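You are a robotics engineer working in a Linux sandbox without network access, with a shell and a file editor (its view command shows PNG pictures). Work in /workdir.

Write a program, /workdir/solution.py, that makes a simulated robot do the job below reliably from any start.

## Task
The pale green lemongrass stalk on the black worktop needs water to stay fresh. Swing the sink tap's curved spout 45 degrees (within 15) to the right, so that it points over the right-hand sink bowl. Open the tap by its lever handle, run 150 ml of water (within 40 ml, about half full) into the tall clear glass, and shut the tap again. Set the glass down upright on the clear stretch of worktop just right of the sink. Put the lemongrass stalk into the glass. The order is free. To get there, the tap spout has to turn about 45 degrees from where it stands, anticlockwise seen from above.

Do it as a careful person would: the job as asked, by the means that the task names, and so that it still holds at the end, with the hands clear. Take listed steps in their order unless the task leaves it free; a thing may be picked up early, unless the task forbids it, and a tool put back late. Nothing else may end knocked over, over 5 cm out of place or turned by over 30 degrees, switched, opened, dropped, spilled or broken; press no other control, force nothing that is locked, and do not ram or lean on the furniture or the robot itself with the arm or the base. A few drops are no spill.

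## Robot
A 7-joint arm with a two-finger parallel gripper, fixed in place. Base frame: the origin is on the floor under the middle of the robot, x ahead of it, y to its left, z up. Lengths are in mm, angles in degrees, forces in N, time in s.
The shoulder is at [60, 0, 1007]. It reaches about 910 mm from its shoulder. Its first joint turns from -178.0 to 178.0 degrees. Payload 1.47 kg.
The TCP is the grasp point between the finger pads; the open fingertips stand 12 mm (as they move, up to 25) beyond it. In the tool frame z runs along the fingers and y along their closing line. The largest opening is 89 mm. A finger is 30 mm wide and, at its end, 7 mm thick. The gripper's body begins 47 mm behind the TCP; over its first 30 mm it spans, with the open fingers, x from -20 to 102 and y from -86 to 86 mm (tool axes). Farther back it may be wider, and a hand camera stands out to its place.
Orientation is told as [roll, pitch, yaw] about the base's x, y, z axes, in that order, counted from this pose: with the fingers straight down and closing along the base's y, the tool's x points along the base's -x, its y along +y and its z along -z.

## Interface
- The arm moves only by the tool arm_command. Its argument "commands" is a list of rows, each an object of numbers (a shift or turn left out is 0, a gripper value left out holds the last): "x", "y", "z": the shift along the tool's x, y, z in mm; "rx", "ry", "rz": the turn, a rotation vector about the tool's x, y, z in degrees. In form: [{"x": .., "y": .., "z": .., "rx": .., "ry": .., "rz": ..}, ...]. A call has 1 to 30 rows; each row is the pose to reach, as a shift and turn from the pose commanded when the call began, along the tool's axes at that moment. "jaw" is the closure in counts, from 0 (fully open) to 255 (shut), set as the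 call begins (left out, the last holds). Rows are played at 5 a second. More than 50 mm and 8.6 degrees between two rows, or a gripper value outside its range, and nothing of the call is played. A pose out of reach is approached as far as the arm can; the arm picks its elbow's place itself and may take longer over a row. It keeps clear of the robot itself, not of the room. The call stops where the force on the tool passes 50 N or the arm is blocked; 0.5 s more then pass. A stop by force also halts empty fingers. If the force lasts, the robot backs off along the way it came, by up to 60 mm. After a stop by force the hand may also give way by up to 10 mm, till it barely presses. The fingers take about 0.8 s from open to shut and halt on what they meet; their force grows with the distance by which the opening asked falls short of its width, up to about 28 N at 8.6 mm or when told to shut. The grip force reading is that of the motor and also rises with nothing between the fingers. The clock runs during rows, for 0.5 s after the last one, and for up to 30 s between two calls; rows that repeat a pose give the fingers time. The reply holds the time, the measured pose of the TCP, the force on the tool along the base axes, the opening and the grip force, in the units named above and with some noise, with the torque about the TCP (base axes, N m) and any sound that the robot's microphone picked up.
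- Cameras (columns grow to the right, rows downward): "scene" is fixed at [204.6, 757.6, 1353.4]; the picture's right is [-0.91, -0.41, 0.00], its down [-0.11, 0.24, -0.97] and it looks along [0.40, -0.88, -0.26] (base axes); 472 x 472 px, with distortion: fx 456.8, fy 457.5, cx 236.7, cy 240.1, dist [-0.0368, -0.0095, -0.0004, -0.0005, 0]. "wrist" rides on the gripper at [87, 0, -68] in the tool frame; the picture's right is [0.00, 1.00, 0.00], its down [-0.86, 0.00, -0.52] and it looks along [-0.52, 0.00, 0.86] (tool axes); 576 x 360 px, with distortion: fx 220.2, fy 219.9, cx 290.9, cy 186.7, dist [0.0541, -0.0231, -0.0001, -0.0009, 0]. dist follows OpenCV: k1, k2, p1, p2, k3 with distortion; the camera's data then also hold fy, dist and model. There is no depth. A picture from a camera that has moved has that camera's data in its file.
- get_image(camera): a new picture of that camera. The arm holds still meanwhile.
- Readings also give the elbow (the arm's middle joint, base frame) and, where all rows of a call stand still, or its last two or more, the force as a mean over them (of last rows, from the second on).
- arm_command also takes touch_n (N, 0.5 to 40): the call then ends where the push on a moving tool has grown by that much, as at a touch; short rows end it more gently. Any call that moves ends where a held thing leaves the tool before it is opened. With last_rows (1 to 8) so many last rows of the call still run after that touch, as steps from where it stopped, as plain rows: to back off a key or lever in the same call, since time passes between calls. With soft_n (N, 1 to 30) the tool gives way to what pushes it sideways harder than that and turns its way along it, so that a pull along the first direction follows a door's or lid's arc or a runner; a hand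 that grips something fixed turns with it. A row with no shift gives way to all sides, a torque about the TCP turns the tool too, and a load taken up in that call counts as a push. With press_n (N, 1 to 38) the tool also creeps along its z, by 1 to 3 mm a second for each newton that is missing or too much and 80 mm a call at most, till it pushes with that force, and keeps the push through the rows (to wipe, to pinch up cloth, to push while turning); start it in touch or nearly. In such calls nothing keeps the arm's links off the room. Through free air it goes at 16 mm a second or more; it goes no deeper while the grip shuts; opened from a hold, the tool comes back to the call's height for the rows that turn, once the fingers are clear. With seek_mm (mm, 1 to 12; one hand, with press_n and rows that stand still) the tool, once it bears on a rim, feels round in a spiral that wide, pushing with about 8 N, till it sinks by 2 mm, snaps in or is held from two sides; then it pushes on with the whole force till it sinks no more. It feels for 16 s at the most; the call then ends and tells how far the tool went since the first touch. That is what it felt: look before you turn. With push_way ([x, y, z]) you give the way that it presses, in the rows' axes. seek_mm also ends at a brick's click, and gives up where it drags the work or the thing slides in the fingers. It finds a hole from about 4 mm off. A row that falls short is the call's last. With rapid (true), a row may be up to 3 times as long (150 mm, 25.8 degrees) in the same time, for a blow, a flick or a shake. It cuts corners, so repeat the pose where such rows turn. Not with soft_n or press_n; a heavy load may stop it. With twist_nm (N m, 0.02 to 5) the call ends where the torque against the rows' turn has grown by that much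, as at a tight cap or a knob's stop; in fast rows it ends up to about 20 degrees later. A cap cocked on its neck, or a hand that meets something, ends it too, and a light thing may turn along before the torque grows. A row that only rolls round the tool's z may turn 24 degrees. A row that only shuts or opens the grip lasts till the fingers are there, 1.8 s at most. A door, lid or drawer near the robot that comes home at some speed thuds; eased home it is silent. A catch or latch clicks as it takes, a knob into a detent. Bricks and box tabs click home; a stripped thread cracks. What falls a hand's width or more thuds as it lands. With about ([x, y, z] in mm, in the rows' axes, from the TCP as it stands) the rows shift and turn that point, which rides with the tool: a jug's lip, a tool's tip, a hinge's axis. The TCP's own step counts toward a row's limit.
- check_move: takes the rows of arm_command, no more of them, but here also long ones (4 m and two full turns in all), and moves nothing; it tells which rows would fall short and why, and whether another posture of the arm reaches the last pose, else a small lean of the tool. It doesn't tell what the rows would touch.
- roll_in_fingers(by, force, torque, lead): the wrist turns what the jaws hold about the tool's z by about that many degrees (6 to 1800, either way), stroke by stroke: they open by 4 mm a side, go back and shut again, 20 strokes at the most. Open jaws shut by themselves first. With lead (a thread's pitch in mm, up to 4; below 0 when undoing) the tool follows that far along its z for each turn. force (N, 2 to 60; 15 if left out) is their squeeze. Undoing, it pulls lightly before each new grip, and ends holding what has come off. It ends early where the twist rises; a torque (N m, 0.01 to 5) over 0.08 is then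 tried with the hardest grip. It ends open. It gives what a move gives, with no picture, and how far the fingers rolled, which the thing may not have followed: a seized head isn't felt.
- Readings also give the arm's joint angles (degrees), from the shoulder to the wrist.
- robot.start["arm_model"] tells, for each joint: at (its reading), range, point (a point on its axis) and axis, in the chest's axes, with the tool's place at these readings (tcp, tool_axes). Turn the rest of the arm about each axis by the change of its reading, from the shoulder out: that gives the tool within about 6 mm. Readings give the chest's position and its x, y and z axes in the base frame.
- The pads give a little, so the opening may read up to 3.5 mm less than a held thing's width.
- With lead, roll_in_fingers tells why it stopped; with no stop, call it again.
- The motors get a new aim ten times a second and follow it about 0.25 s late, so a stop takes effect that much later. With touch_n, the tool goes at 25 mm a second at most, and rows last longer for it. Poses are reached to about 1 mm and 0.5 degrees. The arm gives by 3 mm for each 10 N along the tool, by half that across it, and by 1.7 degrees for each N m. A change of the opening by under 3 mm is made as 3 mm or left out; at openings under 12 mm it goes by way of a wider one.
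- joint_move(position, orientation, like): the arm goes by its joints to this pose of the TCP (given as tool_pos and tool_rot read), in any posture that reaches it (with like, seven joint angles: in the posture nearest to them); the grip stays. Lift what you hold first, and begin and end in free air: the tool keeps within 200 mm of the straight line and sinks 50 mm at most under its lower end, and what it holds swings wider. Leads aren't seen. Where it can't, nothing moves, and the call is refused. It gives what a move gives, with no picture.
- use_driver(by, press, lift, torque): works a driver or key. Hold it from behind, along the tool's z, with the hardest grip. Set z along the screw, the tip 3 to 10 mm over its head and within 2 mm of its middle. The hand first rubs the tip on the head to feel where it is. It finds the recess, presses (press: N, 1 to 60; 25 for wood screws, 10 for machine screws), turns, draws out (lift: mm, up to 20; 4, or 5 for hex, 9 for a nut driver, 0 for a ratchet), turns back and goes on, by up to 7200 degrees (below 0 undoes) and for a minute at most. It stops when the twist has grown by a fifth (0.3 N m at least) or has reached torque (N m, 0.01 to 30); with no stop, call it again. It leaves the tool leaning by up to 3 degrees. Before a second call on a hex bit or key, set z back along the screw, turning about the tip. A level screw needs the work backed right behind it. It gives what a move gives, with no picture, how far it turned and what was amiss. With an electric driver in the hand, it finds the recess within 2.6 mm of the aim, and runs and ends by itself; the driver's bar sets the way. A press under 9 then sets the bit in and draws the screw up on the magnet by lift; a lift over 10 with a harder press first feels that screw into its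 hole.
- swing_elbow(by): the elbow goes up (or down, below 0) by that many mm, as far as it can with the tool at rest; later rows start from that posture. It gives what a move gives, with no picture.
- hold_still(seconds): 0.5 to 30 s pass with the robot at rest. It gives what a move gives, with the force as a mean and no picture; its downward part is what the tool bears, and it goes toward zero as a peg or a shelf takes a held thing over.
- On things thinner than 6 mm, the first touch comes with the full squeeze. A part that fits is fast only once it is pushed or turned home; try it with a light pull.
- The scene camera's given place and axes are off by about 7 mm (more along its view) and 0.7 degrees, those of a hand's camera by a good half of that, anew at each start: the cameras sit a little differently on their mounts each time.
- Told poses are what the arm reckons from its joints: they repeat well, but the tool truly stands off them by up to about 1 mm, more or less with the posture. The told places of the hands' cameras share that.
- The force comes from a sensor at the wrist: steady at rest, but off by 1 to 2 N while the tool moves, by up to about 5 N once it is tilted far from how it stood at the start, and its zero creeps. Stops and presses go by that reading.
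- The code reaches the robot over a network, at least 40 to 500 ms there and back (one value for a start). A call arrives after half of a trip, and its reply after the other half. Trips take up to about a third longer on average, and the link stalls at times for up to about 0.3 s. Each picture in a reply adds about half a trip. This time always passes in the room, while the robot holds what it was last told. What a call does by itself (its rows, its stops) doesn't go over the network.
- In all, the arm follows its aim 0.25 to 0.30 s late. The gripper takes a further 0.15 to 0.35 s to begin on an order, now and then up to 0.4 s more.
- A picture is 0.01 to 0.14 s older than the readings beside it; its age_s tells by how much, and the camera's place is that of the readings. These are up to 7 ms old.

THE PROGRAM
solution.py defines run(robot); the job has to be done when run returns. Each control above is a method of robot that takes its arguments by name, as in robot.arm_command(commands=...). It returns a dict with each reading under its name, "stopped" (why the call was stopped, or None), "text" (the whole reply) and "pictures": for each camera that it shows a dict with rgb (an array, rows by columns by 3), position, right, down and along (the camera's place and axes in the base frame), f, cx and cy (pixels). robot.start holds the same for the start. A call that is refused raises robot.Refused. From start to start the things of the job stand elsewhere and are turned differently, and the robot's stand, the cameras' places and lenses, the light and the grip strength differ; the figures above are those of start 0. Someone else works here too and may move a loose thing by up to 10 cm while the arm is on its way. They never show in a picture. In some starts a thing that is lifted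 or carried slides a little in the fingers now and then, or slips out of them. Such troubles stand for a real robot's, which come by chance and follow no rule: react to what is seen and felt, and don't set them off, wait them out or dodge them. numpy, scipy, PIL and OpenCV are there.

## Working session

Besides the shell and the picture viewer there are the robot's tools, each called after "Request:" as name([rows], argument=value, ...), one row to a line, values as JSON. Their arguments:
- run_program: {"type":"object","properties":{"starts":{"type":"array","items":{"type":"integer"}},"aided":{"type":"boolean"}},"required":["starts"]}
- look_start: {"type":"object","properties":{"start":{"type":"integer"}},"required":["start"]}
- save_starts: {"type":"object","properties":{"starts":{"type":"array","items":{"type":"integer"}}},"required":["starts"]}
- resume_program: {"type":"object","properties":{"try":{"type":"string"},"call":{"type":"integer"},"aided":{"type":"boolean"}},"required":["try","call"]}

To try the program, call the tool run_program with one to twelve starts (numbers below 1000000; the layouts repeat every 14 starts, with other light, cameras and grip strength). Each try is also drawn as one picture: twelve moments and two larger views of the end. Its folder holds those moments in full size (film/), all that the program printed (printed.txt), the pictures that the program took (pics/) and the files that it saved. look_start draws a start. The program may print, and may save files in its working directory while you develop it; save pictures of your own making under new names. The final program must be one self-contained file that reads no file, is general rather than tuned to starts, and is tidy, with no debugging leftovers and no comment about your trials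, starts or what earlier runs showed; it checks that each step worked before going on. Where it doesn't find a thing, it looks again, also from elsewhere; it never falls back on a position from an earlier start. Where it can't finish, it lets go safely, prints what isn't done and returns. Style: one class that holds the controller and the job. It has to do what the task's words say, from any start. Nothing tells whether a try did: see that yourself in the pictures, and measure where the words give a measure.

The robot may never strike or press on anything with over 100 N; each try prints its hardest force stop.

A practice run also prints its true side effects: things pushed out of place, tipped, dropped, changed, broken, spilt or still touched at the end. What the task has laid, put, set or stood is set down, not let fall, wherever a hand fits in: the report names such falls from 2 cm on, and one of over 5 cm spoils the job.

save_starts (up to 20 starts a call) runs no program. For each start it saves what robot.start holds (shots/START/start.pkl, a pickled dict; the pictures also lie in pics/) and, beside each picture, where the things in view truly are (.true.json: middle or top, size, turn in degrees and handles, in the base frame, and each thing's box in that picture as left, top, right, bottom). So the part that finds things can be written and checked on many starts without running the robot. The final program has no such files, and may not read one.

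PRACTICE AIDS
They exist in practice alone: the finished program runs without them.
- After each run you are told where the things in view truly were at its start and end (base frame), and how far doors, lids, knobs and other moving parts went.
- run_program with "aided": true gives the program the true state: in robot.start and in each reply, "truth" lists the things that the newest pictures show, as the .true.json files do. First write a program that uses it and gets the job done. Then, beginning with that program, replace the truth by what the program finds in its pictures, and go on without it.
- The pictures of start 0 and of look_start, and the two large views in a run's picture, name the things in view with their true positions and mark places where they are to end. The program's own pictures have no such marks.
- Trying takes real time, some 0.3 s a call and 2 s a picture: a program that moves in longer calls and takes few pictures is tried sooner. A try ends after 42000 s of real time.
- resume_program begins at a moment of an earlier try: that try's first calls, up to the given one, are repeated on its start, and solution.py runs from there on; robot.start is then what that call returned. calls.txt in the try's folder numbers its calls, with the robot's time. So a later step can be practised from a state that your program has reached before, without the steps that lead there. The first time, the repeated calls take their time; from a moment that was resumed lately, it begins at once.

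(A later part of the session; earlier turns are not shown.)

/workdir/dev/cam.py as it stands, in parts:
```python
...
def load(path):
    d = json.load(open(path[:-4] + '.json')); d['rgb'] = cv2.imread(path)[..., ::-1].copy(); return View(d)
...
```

View /workdir/tmp/m.png

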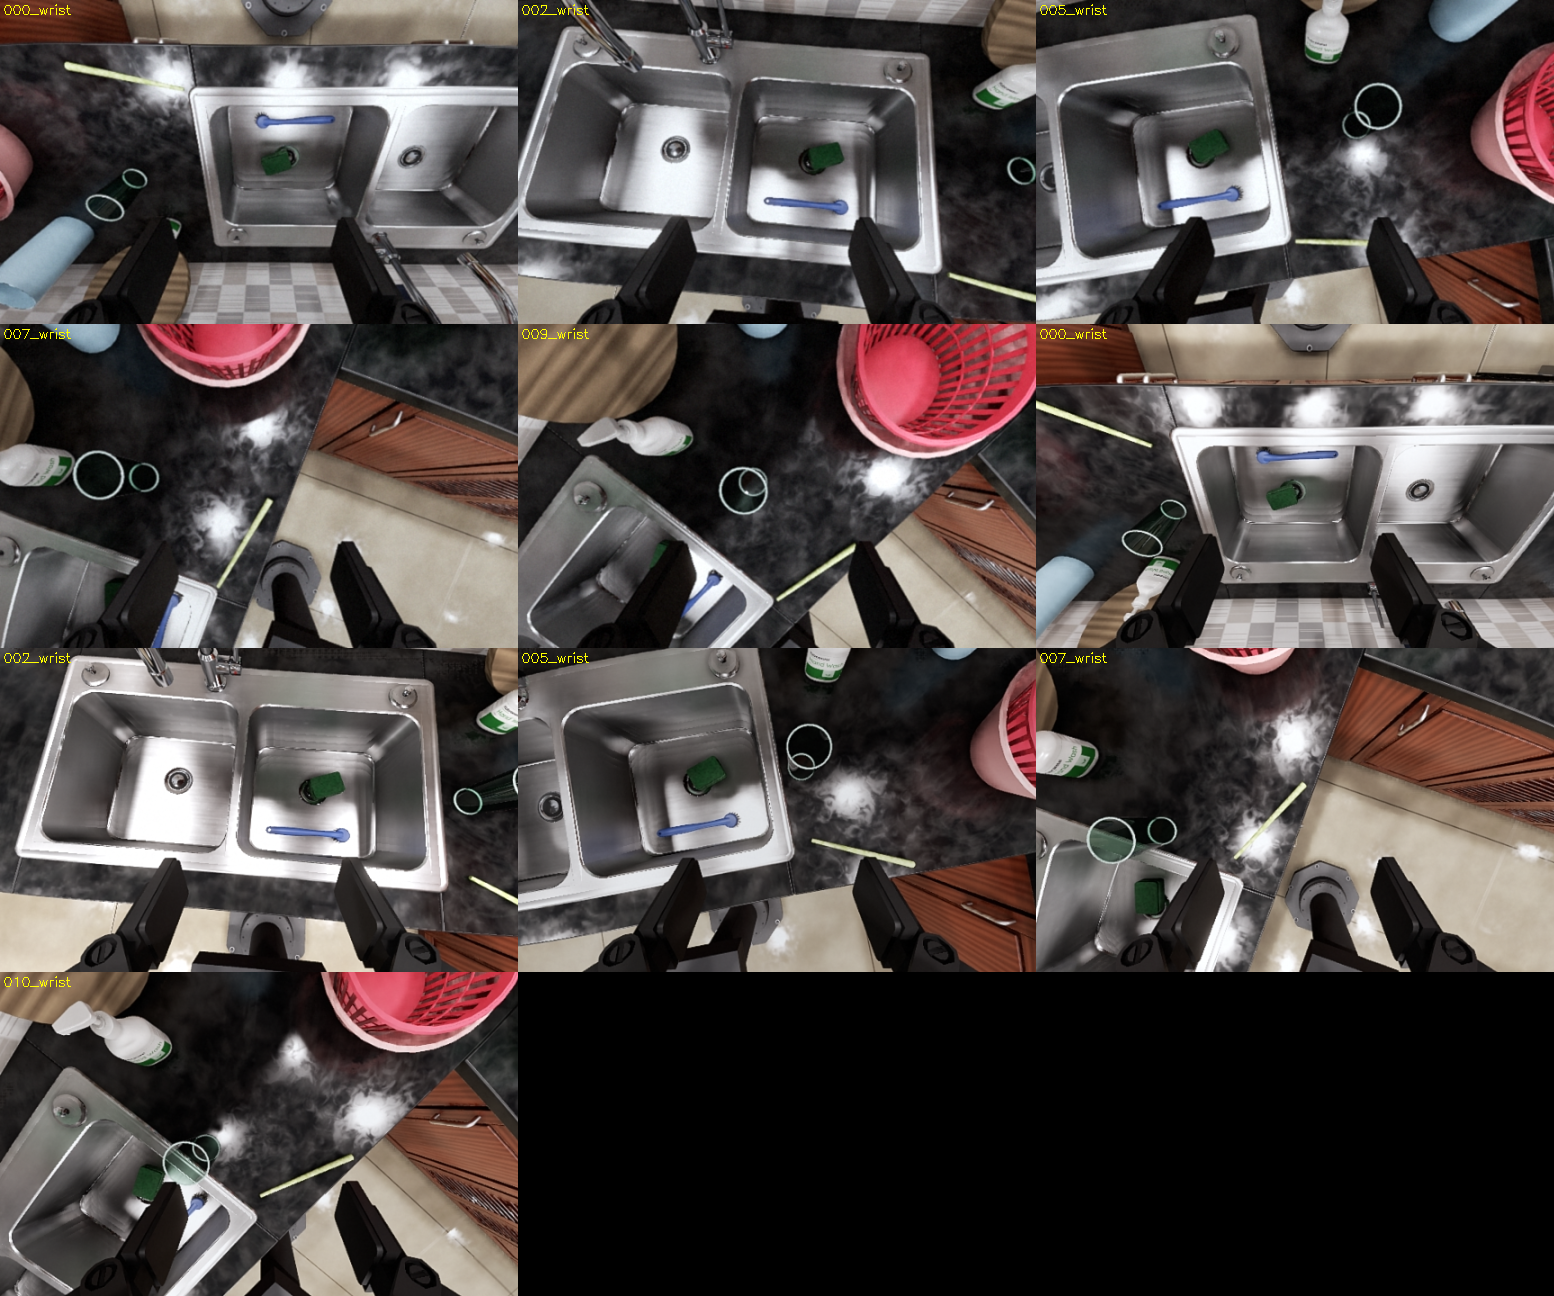

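```bash
cd /workdir && for r in 006 008 009 010; do echo "== $r"; sed -n '/^def run/,$p' runs/${r}_start0/solution.py; done; python3 - <<'E'
import pickle,numpy as np
for i in range(14):
    s=pickle.load(open(f'shots/{i}/start.pkl','rb')); print(i,s['tool_pos'],s['tool_rot'],s['joint angles'])
print(s['arm_model']['range']); print(s.keys())
E
grep -h "^J" runs/011_start0/printed.txt | cut -c1-250; head -c 1500 runs/008_start0/printed.txt
```

```text
== 006
def run(robot):
    b = Base(robot); a = Arm(robot.start); T = {t['name']: t for t in robot.start['truth']}
    def J(p, R):
        q, P = a.best(p, R); b.jmove(p, R, q); st('J')
    def st(tag):
        r = b.r; print(tag, r['t'], r['tool_pos'], r['contact_force'], r['gripper_width'], r['grasp_force'], r['joint angles'], [l for l in r['text'].split('\n') if l.split(':')[0] not in ('t','tool_pos','tool_rot','contact_force','ft_torque','gripper_width','grasp_force','joint angles','elbow','chest position','chest axes',"joints allow a turn about the tool's z of")])
    def weigh():
        b.r = robot.hold_still(seconds=1.5); st('W')
    P = np.array(T['tap spout']['pivot']); P[2] = 0
    def tip(th, z): return P + [-190 * np.cos(np.radians(th)), -190 * np.sin(np.radians(th)), z]
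    J(tip(0, 1110) + [-90, -10, 30], ori(15, 65, 180)); b.pic()
    b.go(tip(0, 1110), jaw=0, speed=20); st('at'); b.pic()
    b.go(jaw=jaw(34), hold=3); st('cage')
    for th in range(5, 51, 5):
        b.go(tip(th, 1110), ori(15 + th * .3, 65, 180), speed=10); st(f'sp{th}')
    b.pic(); b.go(jaw=0, hold=3)
    b.go(b.p - 100 * b.R[:, 2]); st('back'); print(b.pic()['truth'][0])
    G = np.array(T['tall glass']['centre']); G[2] = 995
    h = np.degrees(np.arctan2(G[1], G[0] - 60))
    J(G + [0, 0, 90], ori(h, 25, 180)); b.pic(); weigh()
    b.go(G + [0, 0, -15], speed=20); st('down'); b.pic()
    b.go(jaw=255, hold=5); st('grip'); b.pic()
    b.go(G + [0, 0, 90], speed=15); weigh(); b.pic()
    S = tip(50, 0) + [-7, -9, 0]
    b.go([S[0] - 130, S[1] - 130, 1060], ori(45, 25, 180), speed=30, turn=4); st('over'); weigh()
    b.go([S[0] - 80, S[1] - 80, 900], speed=25); st('in')
    b.go([S[0], S[1], 850], speed=20); st('under'); b.pic(); b.pic('scene')
    b.go([S[0], S[1], 800], speed=3, touch_n=3); st('touch')
    b.go(jaw=0, hold=5); st('open'); b.pic()
    b.go(b.p + [0, 0, 50], speed=15); st('up'); print([t for t in b.pic()['truth'] if 'glass' in t['name']])
    b.go([S[0] - 80, S[1] - 80, 930], speed=25); st('in'); b.pic()
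    b.go([S[0] - 130, S[1] - 130, 1060]); st('over')
== 008
def run(robot):
    b = Base(robot); a = Arm(pickle.load(open('/workdir/shots/0/start.pkl','rb'))) if 'arm_model' not in robot.start else Arm(robot.start)
    def J(p, R):
        q, P = a.best(p, R); b.jmove(p, R, q)
    def fz(s=1.0):
        b.r = robot.hold_still(seconds=s); return b.r['mean force'][2]
    def weigh(n=1):
        b.go([603, 29, 930], jaw=0); b.go([683, 109, 860])
        for i in range(n):
            b.go([683, 109, 810], speed=15); f0 = fz()
            b.go(jaw=255, hold=3); f1 = fz()
            b.go([683, 109, 830], speed=10); f2 = fz(); f3 = fz()
            b.go([683, 109, 810.5], speed=5); f4 = fz()
            b.go(jaw=0, hold=3); f5 = fz()
            b.go([683, 109, 830], speed=10); f6 = fz()
            print('weigh', b.r['t'], f0, f1, f2, f3, f4, f5, f6, '=>', round(f0 - f2, 2), round(f5 - f3, 2), round(f6 - f3, 2))
        b.go([683, 109, 860]); b.go([603, 29, 930]); b.pic(); b.go([552, -22, 1060])
    H = np.array([810, 197.5, 922.]); R = ori(0, 75, 180)
    def L(an, r=78): return H + [-r * np.sin(np.radians(an)), 0, r * np.cos(np.radians(an))]
    def pour(an, T):
        J(np.array([560, 200, 1030.]), R)
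        b.go(L(0) + [-60, 0, 5], jaw=jaw(40), speed=40); b.go(L(0), speed=20); b.go(jaw=255, hold=3)
        rows(b, [(L(an / 2), R), (L(an), R)]); t0 = b.r['t']; st(b, 'open')
        print([t['now'] for t in b.pic()['truth'] if t['name'] == 'tap lever'])
        if T: b.r = robot.hold_still(seconds=T); st(b, 'held')
        t1 = b.r['t']
        rows(b, [(L(an / 2), R), (L(-3), R)]); st(b, 'shut'); print('dt', t1 - t0, b.r['t'] - t0)
        print([t['now'] for t in b.pic()['truth'] if t['name'] == 'tap lever'])
        b.go(jaw=jaw(40), hold=2); b.go([560, 200, 1030], speed=45)
        J(np.array([552, -22, 1060.]), ori(45, 25, 180))
    weigh(3)
    pour(12, 4); weigh(2)
    pour(20, 1); weigh(2)
    pour(20, 3); weigh(2)
== 009
def run(robot):
    b = Base(robot); a = Arm(pickle.load(open('/workdir/shots/0/start.pkl','rb'))) if 'arm_model' not in robot.start else Arm(robot.start)
    def J(p, R):
        q, P = a.best(p, R); b.jmove(p, R, q); st(b, 'J')
    def tr(cam='wrist'):
        print([t for t in b.pic(cam)['truth'] if t['name'] in ('tall glass', 'lemongrass stalk')])
    b.go([603, 29, 930], jaw=0); b.go([687, 113, 860]); b.go([687, 113, 810], speed=15); b.go(jaw=255, hold=3)
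    b.go([683, 109, 860], speed=15); b.go([603, 29, 920], speed=20); b.go([552, -22, 1030], speed=20); st(b, 'out')
    b.go([500, -470, 1030], ori(-47, 25, 180), speed=25, turn=4); st(b, 'over'); tr()
    b.go([500, -470, 990], speed=15); b.go([500, -470, 970], speed=2, touch_n=2); st(b, 'down')
    b.go(jaw=0, hold=3); b.go(b.p + [0, 0, 70]); tr()
    b.go([420, -385, 1120], ori(-47, 60, 180)); tr()
    b.go([400, -362, 1040], ori(-47, 76, 180)); st(b, 'side'); tr()
    b.go([400, -362, 1120], ori(-47, 40, 180))
    C = np.array([335, -392, 877.]); u = np.array([np.cos(np.radians(79)), np.sin(np.radians(79)), 0]); g = C + 42 * u
    J(g + [0, 0, 200], ori(79, 0, 180)); tr()
    b.go(g + [0, 0, 90], jaw=jaw(36)); tr()
    b.go(g + [0, 0, 26], speed=20); b.go(g + [0, 0, 10], speed=1.5, touch_n=2); st(b, 'touch'); tr()
    b.go(b.p + [0, 0, 3]); b.go(jaw=jaw(8), hold=4); st(b, 'grip'); tr()
    b.go(b.p + [0, 0, 200], speed=20); st(b, 'lift'); tr()
    R = ori(-47, 76, 180); G = np.array([500, -470, 878.]); hd = np.array([np.cos(np.radians(-47)), np.sin(np.radians(-47)), 0])
    tipt = np.array([-152, 0, 17.]); end = G - 14 * hd - R @ tipt
    b.go(b.p + [0, 0, 100])
    J(end + 165 * R[:, 0], R); tr(); tr('scene')
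    b.go(end + 15 * R[:, 0], speed=5, touch_n=2); st(b, 'in'); tr()
    b.go(end - 12 * R[:, 0], speed=1.5, touch_n=1.5); st(b, 'bottom'); tr()
    b.go(jaw=jaw(50), hold=3); tr()
    b.go(b.p - 80 * R[:, 2], speed=20); tr(); tr('scene')
== 010
def run(robot):
    b = Base(robot)
    def tr(cam='wrist'):
        print([t for t in b.pic(cam)['truth'] if t['name'] in ('tall glass', 'lemongrass stalk')])
    R = ori(-47, 76, 180); G = np.array([501, -469, 878.]); hd = np.array([np.cos(np.radians(-47)), np.sin(np.radians(-47)), 0])
    tipt = np.array([-152, 0, 21.]); end = G - 14 * hd - R @ tipt
    b.go([420, -385, 1200], ori(-47, 0, 180)); st(b, 'turn')
    b.go(end + 165 * R[:, 0] - 70 * hd, R); st(b, 'tilt'); tr()
    b.go(end + 165 * R[:, 0]); tr(); tr('scene')
    b.go(end + 15 * R[:, 0], speed=5, touch_n=2); st(b, 'in'); tr()
    b.go(end - 12 * R[:, 0], speed=1.5, touch_n=1.5); st(b, 'bottom'); tr()
    b.go(jaw=jaw(50), hold=3); tr()
    b.go(b.p - 80 * R[:, 2], speed=20); tr(); tr('scene')
0 [371.1, -124.7, 1255.0] [0.0, 0.0, 0.1] [-40.8, -16.6, 13.5, 84.2, 4.1, 111.9, 153.6]
1 [262.8, -183.7, 1294.3] [0.1, 0.0, 0.0] [-34.2, -21.3, -4.7, 80.4, -1.9, 120.8, 140.4]
2 [390.7, -67.9, 1215.5] [0.0, 0.0, 0.0] [-98.5, -42.4, 44.2, 92.4, 31.8, 116.9, 132.9]
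3 [318.4, -35.6, 1270.4] [0.0, 0.0, -0.1] [89.3, -49.0, -31.7, 85.3, -33.4, 134.0, -137.3]
4 [316.2, 261.6, 1215.9] [0.1, -0.1, 0.0] [45.3, -14.6, 0.3, 90.5, 0.1, 104.1, -134.5]
5 [418.3, -182.9, 1215.9] [0.0, 0.0, 0.0] [-47.3, -8.2, 17.5, 83.7, 2.5, 104.0, 150.7]
6 [328.8, -184.7, 1258.1] [0.0, 0.0, -0.1] [-34.0, -17.2, -0.3, 84.8, -0.1, 112.5, 145.7]
7 [305.8, 95.6, 1301.0] [0.0, 0.0, 0.0] [69.0, -26.1, -24.9, 78.7, -13.0, 124.6, -141.1]
8 [361.9, -279.1, 1215.4] [0.0, 0.1, 0.0] [-21.6, -6.3, -18.9, 81.9, -2.1, 104.1, 139.1]
9 [215.2, -237.2, 1270.7] [0.1, 0.0, 0.1] [-54.3, -22.9, -1.5, 86.8, -0.6, 116.1, 123.9]
10 [320.1, -6.4, 1272.9] [0.0, 0.0, 0.0] [91.5, -46.7, -32.1, 85.1, -31.6, 132.3, -134.2]
11 [388.0, 252.2, 1215.3] [0.0, 0.0, 0.0] [37.7, -5.4, -0.2, 81.3, 0.0, 104.1, -142.4]
12 [320.4, -5.3, 1316.3] [0.0, 0.0, 0.0] [91.0, -36.7, -34.9, 70.7, -29.9, 136.7, -140.9]
13 [291.7, -133.2, 1290.1] [0.1, 0.1, -0.1] [-38.9, -22.9, 5.1, 82.5, 2.4, 120.5, 147.1]
[[-175.0, 175.0], [-116.0, 118.0], [-175.0, 175.0], [-3.0, 181.0], [-175.0, 175.0], [-95.0, 178.0], [-175.0, 175.0]]
dict_keys(['stopped', 'text', 't', 'tool_pos', 'tool_rot', 'contact_force', 'ft_torque', 'gripper_width', 'grasp_force', 'joint angles', 'elbow', 'chest position', 'chest axes', 'pictures', 'arm_model'])
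J 3.9 [430.3, 60.2, 1200.0] [1.0, -0.3, -0.3] 88.7 0.1 [6.8, -48.6, 2.8, 136.0, -1.4, 50.7, 5.2] []
weigh 82.3 -0.38 2.21 -2.38 -2.38 -1.73 -0.39 -0.33 => 2.0 1.99 2.05
weigh 101.7 -0.29 -0.23 -2.66 -2.67 -2.46 -0.27 -0.05 => 2.37 2.4 2.62
weigh 121.2 -0.2 -0.09 -2.32 -2.34 -2.61 -0.32 -0.34 => 2.12 2.02 2.0
open 134.4 [797.9, 197.8, 999.6] [10.6, 1.0, 0.2] 11.9 27.9 [30.1, 43.2, -6.3, 92.7, 42.2, -35.9, -23.4] []
[8.0]
held 139.1 [797.5, 197.7, 999.6] [9.9, 1.0, 0.1] 11.9 28.2 [30.1, 43.2, -6.3, 92.8, 42.1, -36.0, -23.3] ['mean force: [10.41, 0.99, 0.17]']
shut 140.1 [810.6, 197.6, 1000.3] [-9.2, -3.1, 1.2] 11.9 28.0 [30.7, 44.8, -8.0, 88.7, 44.6, -32.1, -25.5] []
dt 4.699999999999989 5.699999999999989
[-0.0]
weigh 170.4 -0.35 -0.1 -3.07 -3.08 -3.03 -0.24 -0.41 => 2.72 2.84 2.67
weigh 189.7 -0.29 -0.17 -3.04 -3.04 -3.07 -0.34 -0.48 => 2.75 2.7 2.56
open 202.6 [787.5, 197.8, 997.5] [10.8, 3.8, 0.1] 11.9 27.4 [29.8, 41.7, -5.6, 96.2, 39.8, -37.8, -21.3] []
[14.4]
held 204.3 [787.4, 197.8, 997.5] [11.0, 3.6, 0.1] 11.9 27.8 [29.8, 41.6, -5.6, 96.3, 39.8, -37.7, -21.3] ['mean force: [11.08, 3.66, 0.13]']
shut 205.3 [809.5, 197.4, 1000.3] [-10.2, 0.1, 0.0] 11.9 27.6 [31.1, 44.8, -8.5, 89.0, 44.3, -32.4, -24.9] []
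dt 1.700000000000017 2.700000000000017
[-0.0]
weigh 235.8 -0.19 -0.07 -3.54 -3.56 -3.45 -0.17 -0.37 => 3.35 3.39 3.19
weigh 255.2 0.01 0.02 -3.65 -3.68 -3.75 -0.24 -0.22 => 3.66 3.44 3.46
open 268.1 [787.7, 197.7, 998.2] [11.6, 0.5, 0.4] 11.9 28.1 [29.5, 41.7, -5.0, 95.9, 40.4, -37.8, -22.1] []
[14.1]
held 271.8 [787.3, 197.6, 998.1] [10.7, 0.4, 0.4] 11.9 28.2 [29.5, 41
```

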